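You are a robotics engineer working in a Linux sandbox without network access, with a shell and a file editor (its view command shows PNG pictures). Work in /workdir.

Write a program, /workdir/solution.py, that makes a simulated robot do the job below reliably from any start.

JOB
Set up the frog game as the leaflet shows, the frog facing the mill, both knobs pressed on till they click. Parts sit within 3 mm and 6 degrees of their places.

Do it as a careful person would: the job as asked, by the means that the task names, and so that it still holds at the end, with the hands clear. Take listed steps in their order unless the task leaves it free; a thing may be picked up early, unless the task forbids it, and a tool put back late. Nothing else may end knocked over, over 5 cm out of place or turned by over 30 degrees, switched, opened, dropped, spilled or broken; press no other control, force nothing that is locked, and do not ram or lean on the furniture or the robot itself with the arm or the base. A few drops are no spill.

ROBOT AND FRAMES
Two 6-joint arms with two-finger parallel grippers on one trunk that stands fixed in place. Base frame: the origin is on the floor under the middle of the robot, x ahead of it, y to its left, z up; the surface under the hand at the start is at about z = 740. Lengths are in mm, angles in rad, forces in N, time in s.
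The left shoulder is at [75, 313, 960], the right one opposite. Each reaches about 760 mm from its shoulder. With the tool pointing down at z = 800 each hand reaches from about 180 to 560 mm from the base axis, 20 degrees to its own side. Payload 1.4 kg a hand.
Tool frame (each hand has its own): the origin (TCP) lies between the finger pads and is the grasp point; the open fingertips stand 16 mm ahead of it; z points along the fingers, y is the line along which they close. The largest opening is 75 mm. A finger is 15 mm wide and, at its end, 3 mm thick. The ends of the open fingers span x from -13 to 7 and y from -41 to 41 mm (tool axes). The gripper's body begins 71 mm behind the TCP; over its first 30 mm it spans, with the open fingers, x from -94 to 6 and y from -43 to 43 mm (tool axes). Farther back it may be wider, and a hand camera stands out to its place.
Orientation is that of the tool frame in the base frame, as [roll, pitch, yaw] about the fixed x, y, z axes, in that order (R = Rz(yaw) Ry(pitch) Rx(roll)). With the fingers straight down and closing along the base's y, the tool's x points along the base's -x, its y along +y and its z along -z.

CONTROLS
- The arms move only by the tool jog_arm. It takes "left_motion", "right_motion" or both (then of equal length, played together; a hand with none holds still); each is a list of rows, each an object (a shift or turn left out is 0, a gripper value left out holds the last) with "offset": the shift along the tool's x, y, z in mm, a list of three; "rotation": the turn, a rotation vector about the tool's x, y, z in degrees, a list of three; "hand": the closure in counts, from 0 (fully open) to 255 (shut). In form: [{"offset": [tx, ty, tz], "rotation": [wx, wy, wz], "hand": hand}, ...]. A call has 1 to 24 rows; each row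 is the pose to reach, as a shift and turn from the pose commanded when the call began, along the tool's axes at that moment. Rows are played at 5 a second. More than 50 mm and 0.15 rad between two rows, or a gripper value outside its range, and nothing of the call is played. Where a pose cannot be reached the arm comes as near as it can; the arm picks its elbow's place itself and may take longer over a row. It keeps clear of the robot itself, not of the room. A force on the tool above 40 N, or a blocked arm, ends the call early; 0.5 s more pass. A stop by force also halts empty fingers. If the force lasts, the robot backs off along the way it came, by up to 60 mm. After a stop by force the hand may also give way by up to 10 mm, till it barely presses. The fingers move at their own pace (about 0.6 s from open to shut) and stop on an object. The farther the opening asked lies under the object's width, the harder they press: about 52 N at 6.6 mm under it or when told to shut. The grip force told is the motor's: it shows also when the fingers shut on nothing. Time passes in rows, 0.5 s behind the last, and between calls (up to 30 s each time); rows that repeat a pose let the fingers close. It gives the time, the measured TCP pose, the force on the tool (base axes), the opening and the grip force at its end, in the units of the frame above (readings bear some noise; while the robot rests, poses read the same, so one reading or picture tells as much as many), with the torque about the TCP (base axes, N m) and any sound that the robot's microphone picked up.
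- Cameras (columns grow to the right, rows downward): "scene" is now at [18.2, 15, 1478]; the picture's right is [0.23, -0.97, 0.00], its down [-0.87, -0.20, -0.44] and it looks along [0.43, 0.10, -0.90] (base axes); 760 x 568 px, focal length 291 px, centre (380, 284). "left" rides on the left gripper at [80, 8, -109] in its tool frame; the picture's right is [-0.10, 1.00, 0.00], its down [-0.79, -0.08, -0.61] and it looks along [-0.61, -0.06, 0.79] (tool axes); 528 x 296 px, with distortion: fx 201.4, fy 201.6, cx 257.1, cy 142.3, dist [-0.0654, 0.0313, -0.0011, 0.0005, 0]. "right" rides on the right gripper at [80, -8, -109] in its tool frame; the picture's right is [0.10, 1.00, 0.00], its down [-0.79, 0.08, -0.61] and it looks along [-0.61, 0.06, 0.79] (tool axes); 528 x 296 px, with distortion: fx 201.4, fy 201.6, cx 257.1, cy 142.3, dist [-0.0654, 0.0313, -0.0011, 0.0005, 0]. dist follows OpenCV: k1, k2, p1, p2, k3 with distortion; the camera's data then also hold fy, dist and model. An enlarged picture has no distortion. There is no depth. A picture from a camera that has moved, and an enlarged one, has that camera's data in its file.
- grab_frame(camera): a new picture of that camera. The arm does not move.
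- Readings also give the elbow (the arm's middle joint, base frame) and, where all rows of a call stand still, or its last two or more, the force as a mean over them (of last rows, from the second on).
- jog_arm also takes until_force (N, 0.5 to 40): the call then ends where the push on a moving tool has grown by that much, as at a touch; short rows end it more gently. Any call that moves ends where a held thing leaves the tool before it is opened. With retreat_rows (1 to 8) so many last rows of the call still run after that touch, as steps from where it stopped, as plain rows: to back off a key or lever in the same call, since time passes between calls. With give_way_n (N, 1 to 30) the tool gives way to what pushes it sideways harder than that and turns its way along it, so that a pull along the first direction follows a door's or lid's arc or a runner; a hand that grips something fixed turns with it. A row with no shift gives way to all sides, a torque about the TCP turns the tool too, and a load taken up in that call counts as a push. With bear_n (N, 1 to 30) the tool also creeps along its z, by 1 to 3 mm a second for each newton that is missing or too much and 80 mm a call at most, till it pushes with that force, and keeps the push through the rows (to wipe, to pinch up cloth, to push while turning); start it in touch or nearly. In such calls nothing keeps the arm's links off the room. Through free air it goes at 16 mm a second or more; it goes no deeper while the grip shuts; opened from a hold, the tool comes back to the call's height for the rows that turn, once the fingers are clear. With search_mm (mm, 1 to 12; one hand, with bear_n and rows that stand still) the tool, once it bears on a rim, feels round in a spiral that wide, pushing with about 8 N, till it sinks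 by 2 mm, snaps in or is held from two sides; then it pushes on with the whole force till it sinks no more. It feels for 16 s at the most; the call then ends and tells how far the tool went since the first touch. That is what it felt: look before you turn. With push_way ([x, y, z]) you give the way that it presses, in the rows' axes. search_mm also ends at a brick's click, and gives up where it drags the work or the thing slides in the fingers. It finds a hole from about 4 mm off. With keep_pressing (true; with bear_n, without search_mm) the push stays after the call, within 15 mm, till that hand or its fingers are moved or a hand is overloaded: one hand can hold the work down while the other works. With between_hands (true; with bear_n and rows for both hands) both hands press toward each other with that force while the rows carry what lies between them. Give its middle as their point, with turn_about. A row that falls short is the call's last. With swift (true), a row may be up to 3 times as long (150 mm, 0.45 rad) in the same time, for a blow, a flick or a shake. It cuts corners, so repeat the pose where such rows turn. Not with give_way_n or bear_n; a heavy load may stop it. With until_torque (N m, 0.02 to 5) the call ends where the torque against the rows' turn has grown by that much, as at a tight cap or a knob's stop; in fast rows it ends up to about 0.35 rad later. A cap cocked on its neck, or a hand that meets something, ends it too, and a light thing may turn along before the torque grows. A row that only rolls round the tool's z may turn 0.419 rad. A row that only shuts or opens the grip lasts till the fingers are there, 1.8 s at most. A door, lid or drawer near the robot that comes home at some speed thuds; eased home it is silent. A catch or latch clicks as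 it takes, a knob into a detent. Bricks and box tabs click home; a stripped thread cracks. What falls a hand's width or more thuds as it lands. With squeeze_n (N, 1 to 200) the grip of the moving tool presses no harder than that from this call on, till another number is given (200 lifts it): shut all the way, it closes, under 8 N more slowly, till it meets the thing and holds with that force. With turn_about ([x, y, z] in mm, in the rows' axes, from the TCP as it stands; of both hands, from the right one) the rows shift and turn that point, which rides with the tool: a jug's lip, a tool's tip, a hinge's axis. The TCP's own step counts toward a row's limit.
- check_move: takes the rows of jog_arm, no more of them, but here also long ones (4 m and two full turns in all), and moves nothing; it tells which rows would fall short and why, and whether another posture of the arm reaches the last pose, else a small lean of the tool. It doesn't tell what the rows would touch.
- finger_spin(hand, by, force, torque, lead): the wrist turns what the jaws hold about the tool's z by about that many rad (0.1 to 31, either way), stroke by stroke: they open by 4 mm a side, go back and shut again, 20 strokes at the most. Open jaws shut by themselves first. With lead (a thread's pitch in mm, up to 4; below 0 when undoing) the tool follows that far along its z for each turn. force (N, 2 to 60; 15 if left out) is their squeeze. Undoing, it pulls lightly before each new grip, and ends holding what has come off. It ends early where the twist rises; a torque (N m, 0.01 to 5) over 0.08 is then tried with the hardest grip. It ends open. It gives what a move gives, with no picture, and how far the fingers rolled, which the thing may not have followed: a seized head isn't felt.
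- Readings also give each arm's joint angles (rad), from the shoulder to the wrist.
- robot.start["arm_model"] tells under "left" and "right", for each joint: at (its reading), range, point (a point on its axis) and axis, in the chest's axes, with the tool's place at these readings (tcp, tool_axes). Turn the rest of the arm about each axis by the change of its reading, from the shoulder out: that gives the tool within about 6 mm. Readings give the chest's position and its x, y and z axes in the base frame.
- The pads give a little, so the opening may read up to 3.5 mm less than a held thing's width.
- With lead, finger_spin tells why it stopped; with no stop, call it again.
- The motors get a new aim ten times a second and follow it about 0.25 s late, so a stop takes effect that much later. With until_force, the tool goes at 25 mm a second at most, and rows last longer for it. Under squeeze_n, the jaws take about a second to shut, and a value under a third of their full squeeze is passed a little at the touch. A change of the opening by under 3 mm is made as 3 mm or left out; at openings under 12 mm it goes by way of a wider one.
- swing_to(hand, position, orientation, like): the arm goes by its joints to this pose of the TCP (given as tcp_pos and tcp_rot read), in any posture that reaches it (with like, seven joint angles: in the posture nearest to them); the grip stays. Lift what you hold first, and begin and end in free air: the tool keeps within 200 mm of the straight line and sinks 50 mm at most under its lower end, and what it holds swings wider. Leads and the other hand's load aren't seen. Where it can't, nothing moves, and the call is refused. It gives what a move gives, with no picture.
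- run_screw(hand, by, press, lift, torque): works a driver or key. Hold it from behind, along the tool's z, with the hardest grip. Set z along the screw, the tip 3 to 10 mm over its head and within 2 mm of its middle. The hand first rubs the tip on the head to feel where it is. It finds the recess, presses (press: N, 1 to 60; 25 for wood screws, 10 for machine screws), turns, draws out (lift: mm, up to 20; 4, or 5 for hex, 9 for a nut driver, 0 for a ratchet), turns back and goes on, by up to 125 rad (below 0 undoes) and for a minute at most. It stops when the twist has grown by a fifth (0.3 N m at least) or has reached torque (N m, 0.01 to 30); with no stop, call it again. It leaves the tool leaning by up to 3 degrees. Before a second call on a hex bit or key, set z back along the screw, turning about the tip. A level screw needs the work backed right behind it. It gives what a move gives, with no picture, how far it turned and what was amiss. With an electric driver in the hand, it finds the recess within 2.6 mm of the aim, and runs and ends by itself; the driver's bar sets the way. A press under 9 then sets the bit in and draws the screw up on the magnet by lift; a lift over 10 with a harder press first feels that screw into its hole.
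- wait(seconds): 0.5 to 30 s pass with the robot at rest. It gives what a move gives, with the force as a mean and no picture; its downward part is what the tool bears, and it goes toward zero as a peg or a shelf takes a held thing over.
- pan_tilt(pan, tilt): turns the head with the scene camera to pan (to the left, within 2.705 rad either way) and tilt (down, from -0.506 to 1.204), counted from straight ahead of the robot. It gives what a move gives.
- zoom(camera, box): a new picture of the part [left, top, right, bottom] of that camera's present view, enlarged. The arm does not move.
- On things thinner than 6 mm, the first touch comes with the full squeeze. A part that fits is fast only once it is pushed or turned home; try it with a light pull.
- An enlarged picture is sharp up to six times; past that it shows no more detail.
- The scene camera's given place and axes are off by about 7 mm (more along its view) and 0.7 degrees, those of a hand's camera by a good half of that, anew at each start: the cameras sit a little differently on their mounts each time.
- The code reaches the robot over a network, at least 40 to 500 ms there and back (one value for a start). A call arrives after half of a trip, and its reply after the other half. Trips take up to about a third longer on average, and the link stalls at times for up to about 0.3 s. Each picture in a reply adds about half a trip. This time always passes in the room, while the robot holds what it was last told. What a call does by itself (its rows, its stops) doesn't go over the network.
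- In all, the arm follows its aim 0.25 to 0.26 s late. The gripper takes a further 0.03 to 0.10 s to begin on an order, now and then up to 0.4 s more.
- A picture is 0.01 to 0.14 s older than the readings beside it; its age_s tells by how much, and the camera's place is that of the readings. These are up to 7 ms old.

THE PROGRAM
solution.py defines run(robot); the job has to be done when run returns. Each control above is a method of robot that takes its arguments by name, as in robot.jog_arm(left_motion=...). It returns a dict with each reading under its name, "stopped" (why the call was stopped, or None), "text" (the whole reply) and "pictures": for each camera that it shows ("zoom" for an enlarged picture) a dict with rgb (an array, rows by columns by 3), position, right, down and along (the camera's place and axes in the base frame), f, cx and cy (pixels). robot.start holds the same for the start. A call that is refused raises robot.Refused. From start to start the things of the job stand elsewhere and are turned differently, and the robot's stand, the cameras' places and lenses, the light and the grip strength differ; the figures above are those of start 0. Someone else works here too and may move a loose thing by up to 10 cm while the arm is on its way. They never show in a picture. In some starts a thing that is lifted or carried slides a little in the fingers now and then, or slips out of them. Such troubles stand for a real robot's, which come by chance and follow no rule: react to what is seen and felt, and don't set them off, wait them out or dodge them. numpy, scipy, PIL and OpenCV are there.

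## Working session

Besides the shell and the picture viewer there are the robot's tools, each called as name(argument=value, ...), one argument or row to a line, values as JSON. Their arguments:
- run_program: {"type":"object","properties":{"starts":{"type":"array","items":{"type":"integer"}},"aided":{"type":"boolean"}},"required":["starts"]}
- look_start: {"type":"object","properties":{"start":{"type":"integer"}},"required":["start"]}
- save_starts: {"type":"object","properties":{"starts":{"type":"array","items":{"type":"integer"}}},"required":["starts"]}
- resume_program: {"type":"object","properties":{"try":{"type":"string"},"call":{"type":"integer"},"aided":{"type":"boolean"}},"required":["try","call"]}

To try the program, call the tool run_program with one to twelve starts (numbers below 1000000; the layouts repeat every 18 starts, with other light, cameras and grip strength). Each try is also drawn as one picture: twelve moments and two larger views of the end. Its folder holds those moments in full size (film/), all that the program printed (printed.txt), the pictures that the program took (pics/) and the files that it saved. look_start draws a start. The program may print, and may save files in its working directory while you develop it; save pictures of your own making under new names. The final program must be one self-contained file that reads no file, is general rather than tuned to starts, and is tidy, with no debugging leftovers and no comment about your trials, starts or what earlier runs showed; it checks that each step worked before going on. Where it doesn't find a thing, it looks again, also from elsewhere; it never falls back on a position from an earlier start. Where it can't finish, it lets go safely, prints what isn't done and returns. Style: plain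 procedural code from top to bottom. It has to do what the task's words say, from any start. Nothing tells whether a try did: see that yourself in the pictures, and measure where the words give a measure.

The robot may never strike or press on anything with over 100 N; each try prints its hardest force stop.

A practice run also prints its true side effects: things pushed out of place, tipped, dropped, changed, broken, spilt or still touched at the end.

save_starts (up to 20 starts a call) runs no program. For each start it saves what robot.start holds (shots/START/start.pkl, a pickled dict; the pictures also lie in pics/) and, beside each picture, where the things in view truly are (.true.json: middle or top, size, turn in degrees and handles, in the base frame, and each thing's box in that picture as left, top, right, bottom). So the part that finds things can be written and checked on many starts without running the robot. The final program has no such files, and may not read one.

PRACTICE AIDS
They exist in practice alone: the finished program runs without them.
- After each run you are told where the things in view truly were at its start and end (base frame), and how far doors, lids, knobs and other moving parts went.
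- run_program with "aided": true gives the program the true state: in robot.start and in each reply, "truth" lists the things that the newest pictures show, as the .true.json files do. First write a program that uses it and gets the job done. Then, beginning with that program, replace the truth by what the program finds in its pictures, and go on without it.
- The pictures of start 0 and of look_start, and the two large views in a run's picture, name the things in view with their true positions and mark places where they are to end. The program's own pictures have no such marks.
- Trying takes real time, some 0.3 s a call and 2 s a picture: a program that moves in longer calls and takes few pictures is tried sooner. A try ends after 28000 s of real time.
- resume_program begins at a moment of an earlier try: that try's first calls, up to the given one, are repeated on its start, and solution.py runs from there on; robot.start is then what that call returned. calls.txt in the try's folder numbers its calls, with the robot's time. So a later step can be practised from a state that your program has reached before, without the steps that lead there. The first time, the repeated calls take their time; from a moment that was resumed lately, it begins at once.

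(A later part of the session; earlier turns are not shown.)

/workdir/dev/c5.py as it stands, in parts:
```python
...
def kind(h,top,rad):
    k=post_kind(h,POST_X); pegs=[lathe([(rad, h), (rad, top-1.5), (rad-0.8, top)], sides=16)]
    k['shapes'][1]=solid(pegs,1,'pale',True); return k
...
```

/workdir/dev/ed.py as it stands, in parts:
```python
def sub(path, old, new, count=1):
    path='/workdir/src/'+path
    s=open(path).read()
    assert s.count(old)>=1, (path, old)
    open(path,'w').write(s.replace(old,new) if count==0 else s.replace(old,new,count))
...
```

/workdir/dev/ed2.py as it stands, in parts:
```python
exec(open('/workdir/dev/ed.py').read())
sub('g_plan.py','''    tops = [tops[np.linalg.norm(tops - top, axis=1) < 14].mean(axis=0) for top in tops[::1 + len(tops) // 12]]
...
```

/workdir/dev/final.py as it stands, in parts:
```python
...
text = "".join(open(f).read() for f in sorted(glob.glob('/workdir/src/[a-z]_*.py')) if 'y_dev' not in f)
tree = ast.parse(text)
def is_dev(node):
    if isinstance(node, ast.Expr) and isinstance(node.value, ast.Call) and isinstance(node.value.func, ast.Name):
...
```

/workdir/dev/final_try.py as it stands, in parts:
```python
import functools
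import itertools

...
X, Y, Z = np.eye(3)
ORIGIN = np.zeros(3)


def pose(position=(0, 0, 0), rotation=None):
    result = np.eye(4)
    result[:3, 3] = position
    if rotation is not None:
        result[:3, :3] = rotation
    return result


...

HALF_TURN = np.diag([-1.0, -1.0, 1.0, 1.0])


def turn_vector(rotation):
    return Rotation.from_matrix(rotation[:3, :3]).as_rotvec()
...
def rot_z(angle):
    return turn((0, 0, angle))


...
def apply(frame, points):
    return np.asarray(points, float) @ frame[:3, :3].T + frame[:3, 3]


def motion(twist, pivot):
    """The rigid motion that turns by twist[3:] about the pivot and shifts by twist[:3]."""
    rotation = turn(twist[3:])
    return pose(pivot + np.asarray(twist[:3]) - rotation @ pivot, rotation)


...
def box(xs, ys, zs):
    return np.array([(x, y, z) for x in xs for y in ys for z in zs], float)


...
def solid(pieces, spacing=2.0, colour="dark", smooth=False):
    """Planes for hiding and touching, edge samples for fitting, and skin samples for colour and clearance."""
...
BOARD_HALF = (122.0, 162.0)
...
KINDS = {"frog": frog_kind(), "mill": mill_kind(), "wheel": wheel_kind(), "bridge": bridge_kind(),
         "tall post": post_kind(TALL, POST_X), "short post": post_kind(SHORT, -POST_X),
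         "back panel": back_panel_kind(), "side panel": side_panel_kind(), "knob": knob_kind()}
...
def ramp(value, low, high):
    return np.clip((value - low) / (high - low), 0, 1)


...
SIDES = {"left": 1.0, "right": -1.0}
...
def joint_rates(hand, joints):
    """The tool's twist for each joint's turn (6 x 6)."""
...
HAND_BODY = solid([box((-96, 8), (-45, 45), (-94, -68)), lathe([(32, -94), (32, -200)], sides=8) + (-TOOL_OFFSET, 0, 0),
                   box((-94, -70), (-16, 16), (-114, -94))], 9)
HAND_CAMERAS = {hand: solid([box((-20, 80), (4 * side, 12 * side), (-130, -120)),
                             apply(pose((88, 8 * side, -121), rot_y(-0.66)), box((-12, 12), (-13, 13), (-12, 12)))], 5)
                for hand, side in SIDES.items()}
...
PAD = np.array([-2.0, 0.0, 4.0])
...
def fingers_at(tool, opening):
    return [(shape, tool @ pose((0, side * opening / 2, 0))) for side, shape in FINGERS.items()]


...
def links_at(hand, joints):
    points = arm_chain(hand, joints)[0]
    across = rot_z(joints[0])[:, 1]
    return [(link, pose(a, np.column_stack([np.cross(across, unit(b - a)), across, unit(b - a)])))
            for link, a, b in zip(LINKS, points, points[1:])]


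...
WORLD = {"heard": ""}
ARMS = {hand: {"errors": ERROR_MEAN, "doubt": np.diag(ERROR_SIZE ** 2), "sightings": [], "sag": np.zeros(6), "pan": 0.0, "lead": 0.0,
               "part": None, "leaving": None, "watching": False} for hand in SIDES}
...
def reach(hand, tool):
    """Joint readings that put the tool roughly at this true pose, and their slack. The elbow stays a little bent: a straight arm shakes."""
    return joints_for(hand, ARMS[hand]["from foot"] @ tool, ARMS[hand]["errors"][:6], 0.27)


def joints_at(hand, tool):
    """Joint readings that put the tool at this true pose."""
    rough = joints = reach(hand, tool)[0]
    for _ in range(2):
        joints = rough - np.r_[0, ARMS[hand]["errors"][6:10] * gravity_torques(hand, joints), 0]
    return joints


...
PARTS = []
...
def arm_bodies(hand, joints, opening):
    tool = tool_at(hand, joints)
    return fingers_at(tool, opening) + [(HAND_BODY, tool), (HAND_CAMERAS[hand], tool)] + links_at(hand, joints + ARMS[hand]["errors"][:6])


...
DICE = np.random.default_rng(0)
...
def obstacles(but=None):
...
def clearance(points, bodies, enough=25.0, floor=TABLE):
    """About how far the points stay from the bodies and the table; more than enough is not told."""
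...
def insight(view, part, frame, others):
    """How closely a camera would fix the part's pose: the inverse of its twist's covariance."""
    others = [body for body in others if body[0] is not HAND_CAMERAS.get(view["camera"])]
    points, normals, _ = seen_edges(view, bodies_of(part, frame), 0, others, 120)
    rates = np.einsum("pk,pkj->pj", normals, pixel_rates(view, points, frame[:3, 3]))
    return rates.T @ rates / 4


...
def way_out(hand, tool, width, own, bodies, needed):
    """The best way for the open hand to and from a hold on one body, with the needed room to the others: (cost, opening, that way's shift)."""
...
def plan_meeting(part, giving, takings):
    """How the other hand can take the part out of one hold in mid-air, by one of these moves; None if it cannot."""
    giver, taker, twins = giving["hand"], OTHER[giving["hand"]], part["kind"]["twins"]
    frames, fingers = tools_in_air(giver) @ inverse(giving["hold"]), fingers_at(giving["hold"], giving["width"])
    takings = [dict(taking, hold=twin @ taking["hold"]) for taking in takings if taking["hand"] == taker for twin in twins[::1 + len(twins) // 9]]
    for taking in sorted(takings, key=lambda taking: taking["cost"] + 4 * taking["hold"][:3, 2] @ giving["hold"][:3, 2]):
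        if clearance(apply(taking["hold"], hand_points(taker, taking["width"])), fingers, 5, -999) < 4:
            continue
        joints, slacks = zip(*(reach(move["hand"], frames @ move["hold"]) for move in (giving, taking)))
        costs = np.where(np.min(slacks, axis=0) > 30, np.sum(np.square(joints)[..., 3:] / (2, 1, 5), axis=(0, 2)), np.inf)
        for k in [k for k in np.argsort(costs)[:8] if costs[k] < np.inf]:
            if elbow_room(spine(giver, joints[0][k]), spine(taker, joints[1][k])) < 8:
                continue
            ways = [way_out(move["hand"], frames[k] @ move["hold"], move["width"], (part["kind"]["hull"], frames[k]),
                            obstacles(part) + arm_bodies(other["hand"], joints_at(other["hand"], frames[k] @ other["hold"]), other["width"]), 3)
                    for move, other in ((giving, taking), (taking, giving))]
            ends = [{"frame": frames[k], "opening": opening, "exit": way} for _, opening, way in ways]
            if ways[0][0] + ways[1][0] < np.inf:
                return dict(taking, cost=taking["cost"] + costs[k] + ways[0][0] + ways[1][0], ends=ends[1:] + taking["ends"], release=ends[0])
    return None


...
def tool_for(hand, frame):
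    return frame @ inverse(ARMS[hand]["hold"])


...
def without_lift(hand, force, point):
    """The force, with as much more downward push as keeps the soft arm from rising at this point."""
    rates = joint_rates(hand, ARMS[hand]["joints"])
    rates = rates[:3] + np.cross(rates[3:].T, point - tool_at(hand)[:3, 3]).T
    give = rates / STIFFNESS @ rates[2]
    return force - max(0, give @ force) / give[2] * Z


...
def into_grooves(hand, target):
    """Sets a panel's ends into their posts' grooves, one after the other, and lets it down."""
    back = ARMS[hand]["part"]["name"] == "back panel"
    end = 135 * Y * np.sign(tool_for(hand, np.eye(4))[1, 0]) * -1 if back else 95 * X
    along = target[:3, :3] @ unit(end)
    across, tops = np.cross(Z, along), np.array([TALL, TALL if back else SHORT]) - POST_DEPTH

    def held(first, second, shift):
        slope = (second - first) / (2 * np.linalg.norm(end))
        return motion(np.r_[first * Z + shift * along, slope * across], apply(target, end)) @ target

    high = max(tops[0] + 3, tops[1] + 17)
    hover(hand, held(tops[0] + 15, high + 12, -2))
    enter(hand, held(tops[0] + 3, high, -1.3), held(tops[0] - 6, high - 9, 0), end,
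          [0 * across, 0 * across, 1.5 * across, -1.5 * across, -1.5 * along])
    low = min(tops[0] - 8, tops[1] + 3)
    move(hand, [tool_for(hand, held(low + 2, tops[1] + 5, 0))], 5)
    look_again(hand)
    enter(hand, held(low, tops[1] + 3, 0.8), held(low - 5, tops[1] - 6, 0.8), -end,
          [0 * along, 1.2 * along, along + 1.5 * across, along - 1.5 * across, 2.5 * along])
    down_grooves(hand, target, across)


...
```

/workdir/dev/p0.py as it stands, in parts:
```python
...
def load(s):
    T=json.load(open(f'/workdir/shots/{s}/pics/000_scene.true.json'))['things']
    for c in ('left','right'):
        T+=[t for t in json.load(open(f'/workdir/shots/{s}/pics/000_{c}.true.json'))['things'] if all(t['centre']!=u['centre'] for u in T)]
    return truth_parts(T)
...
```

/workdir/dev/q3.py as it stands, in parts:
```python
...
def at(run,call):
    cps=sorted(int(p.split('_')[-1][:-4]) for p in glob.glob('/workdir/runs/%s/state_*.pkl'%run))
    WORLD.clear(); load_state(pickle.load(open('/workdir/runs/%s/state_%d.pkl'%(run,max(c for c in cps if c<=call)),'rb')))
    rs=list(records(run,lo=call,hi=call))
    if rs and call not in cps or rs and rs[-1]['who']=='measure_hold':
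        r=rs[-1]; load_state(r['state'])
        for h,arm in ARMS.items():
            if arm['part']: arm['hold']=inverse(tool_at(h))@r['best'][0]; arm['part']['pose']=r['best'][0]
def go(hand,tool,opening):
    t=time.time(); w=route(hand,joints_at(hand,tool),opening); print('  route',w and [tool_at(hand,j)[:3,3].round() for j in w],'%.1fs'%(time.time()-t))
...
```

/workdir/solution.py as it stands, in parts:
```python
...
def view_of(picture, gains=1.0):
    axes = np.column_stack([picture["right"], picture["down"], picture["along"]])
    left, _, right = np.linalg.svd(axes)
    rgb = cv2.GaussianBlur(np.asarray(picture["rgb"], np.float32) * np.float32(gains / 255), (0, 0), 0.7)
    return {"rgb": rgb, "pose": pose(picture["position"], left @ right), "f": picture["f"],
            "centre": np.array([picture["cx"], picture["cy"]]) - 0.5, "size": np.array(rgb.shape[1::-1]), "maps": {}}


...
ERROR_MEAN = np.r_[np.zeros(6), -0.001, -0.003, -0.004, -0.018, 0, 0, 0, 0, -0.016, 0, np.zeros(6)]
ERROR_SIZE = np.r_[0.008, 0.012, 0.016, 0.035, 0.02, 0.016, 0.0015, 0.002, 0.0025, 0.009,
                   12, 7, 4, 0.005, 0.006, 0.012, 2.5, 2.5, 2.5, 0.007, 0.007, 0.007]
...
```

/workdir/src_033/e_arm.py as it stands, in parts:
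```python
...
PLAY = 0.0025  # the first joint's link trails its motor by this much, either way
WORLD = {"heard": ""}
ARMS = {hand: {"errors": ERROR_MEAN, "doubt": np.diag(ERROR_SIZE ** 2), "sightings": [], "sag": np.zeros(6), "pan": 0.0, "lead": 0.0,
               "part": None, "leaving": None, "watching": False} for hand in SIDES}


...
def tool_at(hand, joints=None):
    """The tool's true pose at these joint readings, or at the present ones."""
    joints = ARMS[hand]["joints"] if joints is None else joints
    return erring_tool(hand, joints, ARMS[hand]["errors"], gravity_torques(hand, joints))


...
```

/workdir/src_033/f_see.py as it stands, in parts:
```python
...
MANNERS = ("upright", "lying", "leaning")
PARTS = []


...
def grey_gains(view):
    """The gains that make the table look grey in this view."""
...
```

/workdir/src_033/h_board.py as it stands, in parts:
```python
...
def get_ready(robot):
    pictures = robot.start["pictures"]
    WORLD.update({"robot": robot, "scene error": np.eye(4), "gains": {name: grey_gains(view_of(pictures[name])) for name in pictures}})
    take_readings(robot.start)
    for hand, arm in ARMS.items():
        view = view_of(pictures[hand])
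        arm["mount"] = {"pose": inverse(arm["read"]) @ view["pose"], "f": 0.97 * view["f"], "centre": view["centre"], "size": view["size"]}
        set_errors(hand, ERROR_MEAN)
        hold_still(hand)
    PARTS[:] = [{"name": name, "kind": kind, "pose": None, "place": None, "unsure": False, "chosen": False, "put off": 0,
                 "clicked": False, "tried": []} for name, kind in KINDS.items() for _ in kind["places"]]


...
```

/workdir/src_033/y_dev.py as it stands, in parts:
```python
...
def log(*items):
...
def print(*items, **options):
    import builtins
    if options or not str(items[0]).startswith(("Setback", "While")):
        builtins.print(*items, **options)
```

```bash
cd /workdir; cat dev/ed.py; awk 'length>136 && $0 !~ /^ *(log|keep_picture|record)\(/ {print FILENAME":"FNR": "$0}' src/[a-i]_*.py src/z_run.py; grep -h -o "[a-zA-Z]*[0-9]*~\?\[DROP" <(for r in 018 019 028 030 033; do python dev/sum.py $r; done) | sed 's/[0-9~]*\[DROP//' | sort | uniq -c
```

```text
def sub(path, old, new, count=1):
    path='/workdir/src/'+path
    s=open(path).read()
    assert s.count(old)>=1, (path, old)
    open(path,'w').write(s.replace(old,new) if count==0 else s.replace(old,new,count))
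def swap(path, name, text):
    """replace the function called name by text"""
    import re
    path='/workdir/src/'+path
    s=open(path).read()
    a=s.index('def %s('%name)
    m=re.search(r'\n\n\n(?=\S)|\n\n(?=# ---)',s[a:])
    b=a+m.start() if m else len(s.rstrip('\n'))
    open(path,'w').write(s[:a]+text.strip('\n')+s[b:])
src/b_parts.py:70:             if apply(rest, kind["hull"]["middle"])[2] < 65 and all(old[2, :3] @ twin[:3, :3] @ up < 0.98 for old in rests for twin in kind["twins"]):
src/b_parts.py:88:             "places": [pose(place) for place in places], "grips": grips, "points": np.vstack([hull["edges"][:, :3], hull["skin"][:, :3]])}
src/c_vis.py:14:     return dict(view, rgb=rgb, f=scale * view["f"], centre=scale * (view["centre"] + 0.5) - 0.5, size=np.array(rgb.shape[1::-1]), maps={})
src/c_vis.py:62:             posts = [(KINDS[name]["hull"], WORLD["board"] @ place) for name in ("tall post", "short post") for place in KINDS[name]["places"]]
src/c_vis.py:64:             value = ramp((r - b) / top + 0.08 * away, 0.25, 0.45) * ramp((r - g) / top + 0.06 * away, 0.1, 0.2) * ramp((g - b) / top, 0.03, 0.12)
src/e_arm.py:39:     """Joint readings that put the tool roughly at this true pose, and their slack. The elbow stays a little bent: a straight arm shakes."""
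src/f_see.py:28:     return fingers_at(tool, opening) + [(HAND_BODY, tool), (HAND_CAMERAS[hand], tool)] + links_at(hand, joints + ARMS[hand]["errors"][:6])
src/f_see.py:165:     _, _, blobs, middles = cv2.connectedComponentsWithStats(cv2.dilate((values[..., 0] > 0.1).astype(np.uint8), np.ones((3, 3), np.uint8)))
src/f_see.py:252:     return [(name, place) for name, kind in KINDS.items() for place in kind["places"] if not any(part["place"] is place for part in PARTS)]
src/f_see.py:423:     return any(np.linalg.norm(miss[:3] * (1, 1, 0.7)) < 3 and (np.linalg.norm(miss[3:]) < 0.09 or part["name"] == "wheel") for miss in misses)
src/g_plan.py:137:     known = [np.linalg.inv(spread_of(3, 3) ** 2) + insight(view, part, frame, bodies) for (frame, view, _), bodies in zip(scenes, hiding)]
src/g_plan.py:192:                 tools = [tool for tool in tools if reach(hand, tool)[1] > 20 and clearance(apply(tool, hand_points(hand, WIDEST)), things, 30) > 29]
src/g_plan.py:205:     holds = [(pose(point, rotation_onto(Y, line)) @ upright_tool(ORIGIN, flip, lean) @ pose(-PAD - shallow * Z), width, dislike + shallow / 6)
src/g_plan.py:219:     options = [(motion((0, 0, 0, 0, 0, np.radians(skew)), apply(frame, part["kind"]["hull"]["middle"])) @ frame @ twin, frame, abs(skew))
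src/g_plan.py:239:     """The best way for the open hand to and from a hold on one body, with the needed room to the others: (cost, opening, that way's shift)."""
src/g_plan.py:267:     found = place["exits"][side, hold, option] = way_out(list(SIDES)[side], tool, place["holds"]["widths"][hold], own, place["bodies"], place["room"])
src/g_plan.py:327:     tips = [turn(way * axis * min(0.5, 0.4 * np.arctan(width / sizes[2]))) for axis, width in ((X, sizes[1]), (Y, sizes[0])) for way in (1, -1)]
src/g_plan.py:344:     """The first of the cheapest two moves from one station to another with a stop at one of these poses; None if none is under the limit."""
src/g_plan.py:371:     tools[:, :3, :3], tools[:, :3, 3] = Rotation.random(len(tools), 1).as_matrix(), DICE.uniform((330, -100, 960), (520, 100, 1090), (len(tools), 3))
src/g_plan.py:379:     takings = [dict(taking, hold=twin @ taking["hold"]) for taking in takings if taking["hand"] == taker for twin in twins[::1 + len(twins) // 9]]
src/g_plan.py:389:                             obstacles(part) + arm_bodies(other["hand"], joints_at(other["hand"], frames[k] @ other["hold"]), other["width"]), 3)
src/g_plan.py:393:                 return dict(taking, cost=taking["cost"] + costs[k] + ways[0][0] + ways[1][0], ends=ends[1:] + taking["ends"], release=ends[0])
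src/g_plan.py:442:     tops = [tops[np.linalg.norm(tops - top, axis=1) < 14].mean(axis=0) + rot_z(bearing) @ (6 * X) for top in tops[::1 + len(tops) // 12]]
src/h_board.py:16:         arm["mount"] = {"pose": inverse(arm["read"]) @ view["pose"], "f": 0.97 * view["f"], "centre": view["centre"], "size": view["size"]}
src/h_board.py:80:                 ARMS[hand]["sag"] = ARMS[hand]["sag"] + np.linalg.solve(joint_rates(hand, ARMS[hand]["joints"]), np.r_[miss * Z, ORIGIN])
src/i_handle.py:295:         into_corner = [(1, 0, 0, 0, 0, 0.8), (1, 0, 0, 2.6, 0.5, 0.8), (1, 0, 0, 0.8, 2.6, 0.8), (1, 0.5, 0, 2.4, 0.8, 1.2), (1, 2, 0, 0.8, 0.8, 2)]
src/i_handle.py:296:         along_wall = [((1, 0), 0, away, 0.3, 0.7, 1), ((1, 0), 1, away, 0.3, 0.3, 1.5), ((1, 0), 1, -away, 1.5, 0.3, 1.5), ((1, 0), 2, 0, 0.7, 0, 2)]
src/i_handle.py:488:     swept = (solid([box((-BOARD_HALF[0] - length - 25, BOARD_HALF[0]), (-BOARD_HALF[1] - 5, BOARD_HALF[1] + 5), (-40, 40))], 60), WORLD["board"])
src/z_run.py:115:     undone += ["a knob has not clicked" for part in PARTS if part["name"] == "knob" and part["place"] is not None and not part["clicked"]]
      1 BP
      4 SP
      1 TP
      1 br
      4 kn
      1 mi
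```

```bash
cd /workdir; cat > /tmp/tidy.py <<'E'
exec(open('/workdir/dev/ed.py').read())
sub('a_geo.py','import functools\n','''"""Sets up the frog game: frog, mill, wheel, bridges, posts, back panel, side panels and knobs, in the leaflet's order.

All things are found by fitting models of their shapes to the edges in the pictures. The board serves as the
measure for the scene camera and for the errors of both arms. Since its back posts lie out of reach, it is drawn
near with both hands, built up there, and pushed back at the end. One hand fits a part while the other hand's
camera watches. A step that fails raises a Setback: the hands are cleared, the table is looked over again, and
the work goes on from what is seen.

Lengths are in mm, angles in rad and forces in N.
"""

import functools
''')
sub('b_parts.py','''            if apply(rest, kind["hull"]["middle"])[2] < 65 and all(old[2, :3] @ twin[:3, :3] @ up < 0.98 for old in rests for twin in kind["twins"]):
''','''            low = apply(rest, kind["hull"]["middle"])[2] < 65
            if low and all(old[2, :3] @ twin[:3, :3] @ up < 0.98 for old in rests for twin in kind["twins"]):
''')
sub('b_parts.py','''"grips": grips, "points": np.vstack(''','''"grips": grips,
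            "points": np.vstack(''')
sub('c_vis.py','''    return dict(view, rgb=rgb, f=scale * view["f"], centre=scale * (view["centre"] + 0.5) - 0.5, size=np.array(rgb.shape[1::-1]), maps={})
''','''    centre = scale * (view["centre"] + 0.5) - 0.5
    return dict(view, rgb=rgb, f=scale * view["f"], centre=centre, size=np.array(rgb.shape[1::-1]), maps={})
''')
sub('c_vis.py','''WORLD["board"] @ place) for name in ("tall post", "short post") for place in KINDS[name]["places"]]''','''WORLD["board"] @ place)
                     for name in ("tall post", "short post") for place in KINDS[name]["places"]]''')
sub('c_vis.py','''0.06 * away, 0.1, 0.2) * ramp((g - b) / top, 0.03, 0.12)''','''0.06 * away, 0.1, 0.2)
            value *= ramp((g - b) / top, 0.03, 0.12)''')
sub('e_arm.py','''and their slack. The elbow stays a little bent: a straight arm shakes."""''','''and their slack. The elbow stays a little bent."""''')
sub('f_see.py','''    return fingers_at(tool, opening) + [(HAND_BODY, tool), (HAND_CAMERAS[hand], tool)] + links_at(hand, joints + ARMS[hand]["errors"][:6])
''','''    links = links_at(hand, joints + ARMS[hand]["errors"][:6])
    return fingers_at(tool, opening) + [(HAND_BODY, tool), (HAND_CAMERAS[hand], tool)] + links
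''')
sub('f_see.py','''    _, _, blobs, middles = cv2.connectedComponentsWithStats(cv2.dilate((values[..., 0] > 0.1).astype(np.uint8), np.ones((3, 3), np.uint8)))
''','''    patches = cv2.dilate((values[..., 0] > 0.1).astype(np.uint8), np.ones((3, 3), np.uint8))
    _, _, blobs, middles = cv2.connectedComponentsWithStats(patches)
''')
sub('f_see.py','''for place in kind["places"] if not any(part["place"] is place for part in PARTS)]''','''for place in kind["places"]
            if not any(part["place"] is place for part in PARTS)]''')
sub('f_see.py','''or part["name"] == "wheel") for miss in misses)''','''or part["name"] == "wheel")
               for miss in misses)''')
sub('g_plan.py','''insight(view, part, frame, bodies) for (frame, view, _), bodies in zip(scenes, hiding)]''','''insight(view, part, frame, bodies)
             for (frame, view, _), bodies in zip(scenes, hiding)]''')
sub('g_plan.py','''if reach(hand, tool)[1] > 20 and clearance(''','''if reach(hand, tool)[1] > 20
                         and clearance(''')
sub('g_plan.py','''pose(-PAD - shallow * Z), width, dislike + shallow / 6)''','''pose(-PAD - shallow * Z),
              width, dislike + shallow / 6)''')
sub('g_plan.py','''    options = [(motion((0, 0, 0, 0, 0, np.radians(skew)), apply(frame, part["kind"]["hull"]["middle"])) @ frame @ twin, frame, abs(skew))
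''','''    middle = part["kind"]["hull"]["middle"]
    options = [(motion((0, 0, 0, 0, 0, np.radians(skew)), apply(frame, middle)) @ frame @ twin, frame, abs(skew))
''')
sub('g_plan.py','''"""The best way for the open hand to and from a hold on one body, with the needed room to the others: (cost, opening, that way's shift)."""''','''"""The open hand's best way to and from a hold on one body, with the needed room to the others: (cost, opening, shift)."""''')
sub('g_plan.py','''    found = place["exits"][side, hold, option] = way_out(list(SIDES)[side], tool, place["holds"]["widths"][hold], own, place["bodies"], place["room"])
''','''    found = way_out(list(SIDES)[side], tool, place["holds"]["widths"][hold], own, place["bodies"], place["room"])
    place["exits"][side, hold, option] = found
''')
sub('g_plan.py','''np.arctan(width / sizes[2]))) for axis,''','''np.arctan(width / sizes[2])))
            for axis,''')
sub('g_plan.py','''"""The first of the cheapest two moves from one station to another with a stop at one of these poses; None if none is under the limit."""''','''"""The first of the cheapest two moves between two stations with a stop at one of these poses; None if they pass the limit."""''')
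sub('g_plan.py','''    tools[:, :3, :3], tools[:, :3, 3] = Rotation.random(len(tools), 1).as_matrix(), DICE.uniform((330, -100, 960), (520, 100, 1090), (len(tools), 3))
''','''    tools[:, :3, :3] = Rotation.random(len(tools), 1).as_matrix()
    tools[:, :3, 3] = DICE.uniform((330, -100, 960), (520, 100, 1090), (len(tools), 3))
''')
sub('g_plan.py','''if taking["hand"] == taker for twin in twins[''','''if taking["hand"] == taker
               for twin in twins[''')
sub('g_plan.py','''            ways = [way_out(move["hand"], frames[k] @ move["hold"], move["width"], (part["kind"]["hull"], frames[k]),
                            obstacles(part) + arm_bodies(other["hand"], joints_at(other["hand"], frames[k] @ other["hold"]), other["width"]), 3)
                    for move, other in ((giving, taking), (taking, giving))]
''','''            arms = [arm_bodies(move["hand"], joints_at(move["hand"], frames[k] @ move["hold"]), move["width"])
                    for move in (giving, taking)]
            ways = [way_out(move["hand"], frames[k] @ move["hold"], move["width"], (part["kind"]["hull"], frames[k]),
                            obstacles(part) + other_arm, 3) for move, other_arm in zip((giving, taking), arms[::-1])]
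''')
sub('g_plan.py','''                return dict(taking, cost=taking["cost"] + costs[k] + ways[0][0] + ways[1][0], ends=ends[1:] + taking["ends"], release=ends[0])
''','''                cost = taking["cost"] + costs[k] + ways[0][0] + ways[1][0]
                return dict(taking, cost=cost, ends=ends[1:] + taking["ends"], release=ends[0])
''')
sub('g_plan.py','''rot_z(bearing) @ (6 * X) for top in''','''rot_z(bearing) @ (6 * X)
            for top in''')
sub('h_board.py','''"f": 0.97 * view["f"], "centre": view["centre"], "size": view["size"]}''','''"f": 0.97 * view["f"],
                        "centre": view["centre"], "size": view["size"]}''')
sub('h_board.py','''                ARMS[hand]["sag"] = ARMS[hand]["sag"] + np.linalg.solve(joint_rates(hand, ARMS[hand]["joints"]), np.r_[miss * Z, ORIGIN])
''','''                rates = joint_rates(hand, ARMS[hand]["joints"])
                ARMS[hand]["sag"] = ARMS[hand]["sag"] + np.linalg.solve(rates, np.r_[miss * Z, ORIGIN])
''')
sub('i_handle.py','''(1, 0, 0, 0.8, 2.6, 0.8), (1, 0.5,''','''(1, 0, 0, 0.8, 2.6, 0.8),
                       (1, 0.5,''')
sub('i_handle.py','''((1, 0), 1, away, 0.3, 0.3, 1.5), ((1, 0), 1, -away''','''((1, 0), 1, away, 0.3, 0.3, 1.5),
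                      ((1, 0), 1, -away''')
sub('i_handle.py','''    swept = (solid([box((-BOARD_HALF[0] - length - 25, BOARD_HALF[0]), (-BOARD_HALF[1] - 5, BOARD_HALF[1] + 5), (-40, 40))], 60), WORLD["board"])
''','''    lane = box((-BOARD_HALF[0] - length - 25, BOARD_HALF[0]), (-BOARD_HALF[1] - 5, BOARD_HALF[1] + 5), (-40, 40))
    swept = (solid([lane], 60), WORLD["board"])
''')
sub('i_handle.py','''end = 135 * Y * np.sign(tool_for(hand, np.eye(4))[1, 0]) * -1 if back''','''end = -135 * Y * np.sign(tool_for(hand, np.eye(4))[1, 0]) if back''')
sub('z_run.py','''for part in PARTS if part["name"] == "knob" and part["place"] is not None and not part["clicked"]]''','''for part in PARTS
               if part["name"] == "knob" and part["place"] is not None and not part["clicked"]]''')
sub('a_geo.py','''HALF_TURN = np.diag([-1.0, -1.0, 1.0, 1.0])


''','')
sub('a_geo.py','''ORIGIN = np.zeros(3)
''','''ORIGIN = np.zeros(3)
HALF_TURN = np.diag([-1.0, -1.0, 1.0, 1.0])
''')
E
python /tmp/tidy.py; grep -n "for cost, tool in sorted" -A8 src/g_plan.py | cut -c1-150; grep -n "except WORLD\[\"robot\"\].Refused as refusal" -A2 src/e_arm.py; python - <<'E'
import re
t=open('/workdir/dev/final_try.py').read()
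print([ (m.start(), repr(t[m.start()-12:m.start()+4])) for m in re.finditer(r'# -{20}',t)])
E
```

```text
151:    for cost, tool in sorted(options, key=lambda option: option[0])[:4]:
152-        if route(hand, joints_at(hand, tool), WIDEST):
153-            log("watch", hand, len(options), cost, tool[:3, 3] - scenes[0][0][:3, 3], tool[:3, 2] * 10)
154-            travel(hand, tool, WIDEST)
155-            ARMS[hand]["watching"] = sight_board(hand) or not ARMS[other]["part"]
156-            if ARMS[hand]["watching"]:
157-                return
158-
159-
65:    except WORLD["robot"].Refused as refusal:
66-        log("REFUSED", refusal)
67-        pass
--
106:        except WORLD["robot"].Refused as refusal:
107-            reply = {"stopped": refusal, "text": ""}
108-        WORLD["heard"] += str(reply.get("heard") or "")
[(148, "'t Rotation\\n\\n# --'"), (1558, "'me[0, 0])\\n\\n\\n# --'"), (6263, "'rn result\\n\\n\\n# --'"), (17130, "'nob_kind()}\\n# --'"), (30915, "'(degrees)]\\n\\n# --'"), (38320, "'n() - 110)\\n\\n# --'"), (45386, "', opening)\\n\\n# --'"), (71228, "'eturn True\\n\\n# --'"), (99558, '\'"ends"][0]\\n\\n# --\''), (105957, "'d(-10 * X)\\n\\n# --'"), (114749, "'] = frame\\n\\n\\n# --'"), (129130, "'ll_board()\\n\\n# --'")]
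```

```bash
cd /workdir; python - <<'E'
exec(open('/workdir/dev/ed.py').read())
sub('g_plan.py','for cost, tool in sorted(options, key=lambda option: option[0])[:4]:','for _, tool in sorted(options, key=lambda option: option[0])[:4]:')
sub('g_plan.py','log("watch", hand, len(options), cost, ','log("watch", hand, len(options), ')
s=open('dev/final.py').read()
s=s.replace('tree = ast.parse(text)\nopen(sys','text = re.sub(r"\\n+(# -{20})", r"\\n\\n\\n\\1", text)\ntree = ast.parse(text)\nopen(sys')
open('dev/final.py','w').write(s)
E
cp dev/final_try.py /tmp/final_before.py; python dev/final.py dev/final_try.py; diff /tmp/final_before.py dev/final_try.py | grep -c '^[<>]'; grep -n "log\b\|DEV\|truth\|open(\|pickle\|traceback\|import " dev/final_try.py | cut -c1-120; tail -62 dev/final_try.py | head -0; sed -n '/^def recover/,/^def can_follow/p;/^def set_up_game/,$p' dev/final_try.py
```

```text
unused globals: []
lines 2596 longest 136 over 140: 0
115
12:import functools
13:import itertools
15:import cv2
16:import numpy as np
17:from scipy.spatial import ConvexHull
18:from scipy.spatial.transform import Rotation
1332:        shade = np.log(sample(view["rgb"], project(view, points)[0]).sum(axis=1) + 0.05).reshape(2, 2, 4).mean(axis
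def recover():
    """After a setback: puts down what a hand holds, and takes both hands out of the way."""
    hands = sorted(SIDES, key=lambda hand: (bool(ARMS[hand]["part"]), bool(ARMS[hand]["leaving"])))
    for get_rid in (put_down, put_down, put_down, lower_in_place, lower_in_place):
        for hand in hands:
            arm = ARMS[hand]
            try:
                if arm["part"] and holds_something(hand):
                    get_rid(hand)
                elif arm["part"]:
                    arm["part"]["pose"] = None
                    arm.update(part=None, leaving={"opening": 10, "exit": 50 * Z})
                if arm["leaving"]:
                    back_off(hand)
                park(hand)
            except Exception as setback:
                print("While clearing the hands:", setback)


def can_follow(name, place):
def set_up_game():
    tries, setbacks = {}, 0
    while setbacks < MOST_SETBACKS and not any(arm["part"] for arm in ARMS.values()):
        try:
            step = next_step(tries)
            if not step:
                return
            name, work, arguments = step
            tries[name] = tries.get(name, 0) + 1
            work(*arguments)
        except Exception as setback:
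            print("Setback:", setback)
            setbacks += 1
            recover()


def run(robot):
    get_ready(robot)
    set_up_game()
    undone = ["a %s is not in its place" % name for name, _ in open_places()]
    undone += ["a knob has not clicked" for part in PARTS
               if part["name"] == "knob" and part["place"] is not None and not part["clicked"]]
    undone += ["the board is not back where it lay"] * ("board" in WORLD and not board_is_home())
    print("Not done: " + "; ".join(undone) if undone else "The frog game is set up.")
```

```bash
cd /workdir; python - <<'E'
exec(open('/workdir/dev/ed.py').read())
sub('e_arm.py','''WORLD = {"heard": ""}
ARMS = {hand: {"errors": ERROR_MEAN, "doubt": np.diag(ERROR_SIZE ** 2), "sightings": [], "sag": np.zeros(6), "pan": 0.0, "lead": 0.0,
               "part": None, "leaving": None, "watching": False} for hand in SIDES}
''','''WORLD, ARMS, PARTS = {}, {}, []  # all that is known of the room, of each arm and of each part
''')
sub('f_see.py','PARTS = []\n','')
sub('h_board.py','''    WORLD.update({"robot": robot, "scene error": np.eye(4), "gains": {name: grey_gains(view_of(pictures[name])) for name in pictures}})
''','''    WORLD.clear()
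    WORLD.update({"robot": robot, "heard": "", "scene error": np.eye(4),
                  "gains": {name: grey_gains(view_of(pictures[name])) for name in pictures}})
    for hand in SIDES:
        ARMS[hand] = {"doubt": np.diag(ERROR_SIZE ** 2), "sightings": [], "sag": np.zeros(6), "pan": 0.0, "lead": 0.0,
                      "part": None, "leaving": None, "watching": False}
''')
E
cat dev/lib.py | head -20; grep -n "get_ready\|WORLD\|ARMS" src/y_dev.py | cut -c1-140 | head -20; python dev/final.py solution.py; sed -n '/^def get_ready/,/^def survey/p' solution.py
cat > /tmp/smoke.py <<'E'
import pickle,time,importlib.util
t=time.time(); spec=importlib.util.spec_from_file_location('s','/workdir/solution.py'); m=importlib.util.module_from_spec(spec); spec.loader.exec_module(m); print('import',time.time()-t)
class R:
    start=pickle.load(open('/workdir/shots/0/start.pkl','rb'))
    class Refused(Exception): pass
    def swing_to(s,**k): return s.start
m.get_ready(R()); print(m.tool_at('left').round(1), len(m.PARTS), list(m.WORLD))
E
python /tmp/smoke.py
```

```text
import glob,sys,pickle,json,time
import numpy as np
np.set_printoptions(precision=2,suppress=True,linewidth=200)
for _f in sorted(glob.glob('/workdir/src/[a-y]_*.py')): exec(compile(open(_f).read(),_f,'exec'))
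def pic_of(r): return list(r['pictures'].values())[0]
def load_pic(path):
    j=json.load(open(path[:-4]+'.json')); j={k:(np.array(v) if isinstance(v,list) else v) for k,v in j.items()}
    j['rgb']=cv2.imread(path)[...,::-1]; return j
def undist(p):
    if 'dist' not in p: return p
    K=np.array([[p['f'],0,p['cx']-.5],[0,p['fy'],p['cy']-.5],[0,0,1]]); K2=K.copy(); K2[1,1]=p['f']
    q=dict(p); q['rgb']=cv2.undistort(np.ascontiguousarray(p['rgb']),K,np.array(p['dist']),None,K2); return q
def draw(view,bodies,others=[],scale=2,crop=None,raw=None):
    im=(np.clip(view['rgb'],0,1)**0.8*255).astype(np.uint8)[...,::-1]
    im=cv2.resize(im,None,fx=scale,fy=scale,interpolation=cv2.INTER_CUBIC); allp=[]
    for k in range(len(bodies)):
        P,n,o=seen_edges(view,bodies,k,others,1500)
        if not len(P): continue
        U=(project(view,P)[0]+.5)*scale-.5; allp.append(U)
        for u,oo in zip(U,o): cv2.circle(im,(int(u[0]*16),int(u[1]*16)),12,(255,255,0) if oo else (255,0,255),-1,cv2.LINE_AA,4)
35:    offset = WORLD["board"][:3, 3] - 17 * Z - boards[0]["centre"] if boards else DEV.get("offset", 0)
45:    state = {"calls": DEV["calls"], "world": {k: v for k, v in WORLD.items() if k != "robot" and (full or k != "leaflet")},
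47:                      for hand, arm in ARMS.items()},
49:    if "overview" in WORLD:
50:        state["world"]["overview"] = dict(WORLD["overview"], rgb=None, maps={})
56:    WORLD.update(state["world"])
58:    ARMS.update({hand: dict(arm, part=None if arm["part"] is None else PARTS[arm["part"]]) for hand, arm in state["arms"].items()})
116:    WORLD["robot"] = robot
unused globals: []
lines 2598 longest 136 over 140: 0
def get_ready(robot):
    pictures = robot.start["pictures"]
    WORLD.clear()
    WORLD.update({"robot": robot, "heard": "", "scene error": np.eye(4),
                  "gains": {name: grey_gains(view_of(pictures[name])) for name in pictures}})
    for hand in SIDES:
        ARMS[hand] = {"doubt": np.diag(ERROR_SIZE ** 2), "sightings": [], "sag": np.zeros(6), "pan": 0.0, "lead": 0.0,
                      "part": None, "leaving": None, "watching": False}
    take_readings(robot.start)
    for hand, arm in ARMS.items():
        view = view_of(pictures[hand])
        arm["mount"] = {"pose": inverse(arm["read"]) @ view["pose"], "f": 0.97 * view["f"],
                        "centre": view["centre"], "size": view["size"]}
        set_errors(hand, ERROR_MEAN)
        hold_still(hand)
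    PARTS[:] = [{"name": name, "kind": kind, "pose": None, "place": None, "unsure": False, "chosen": False, "put off": 0,
                 "clicked": False, "tried": []} for name, kind in KINDS.items() for _ in kind["places"]]


def survey():
import 1.3153958320617676
[[ -1.   -0.    0.  232.4]
 [ -0.    1.   -0.  490.7]
 [ -0.   -0.   -1.  964.8]
 [  0.    0.    0.    1. ]] 14 ['robot', 'heard', 'scene error', 'gains']
```

```bash
cd /workdir; cat >> dev/lib.py <<'E'
WORLD["heard"]=""
ARMS.update({hand: {"errors": ERROR_MEAN, "doubt": np.diag(ERROR_SIZE ** 2), "sightings": [], "sag": np.zeros(6), "pan": 0.0, "lead": 0.0, "part": None, "leaving": None, "watching": False} for hand in SIDES})
E
cp solution.py final_034.py; rm -rf src_034; cp -r src src_034
```

```text
(no output)
```

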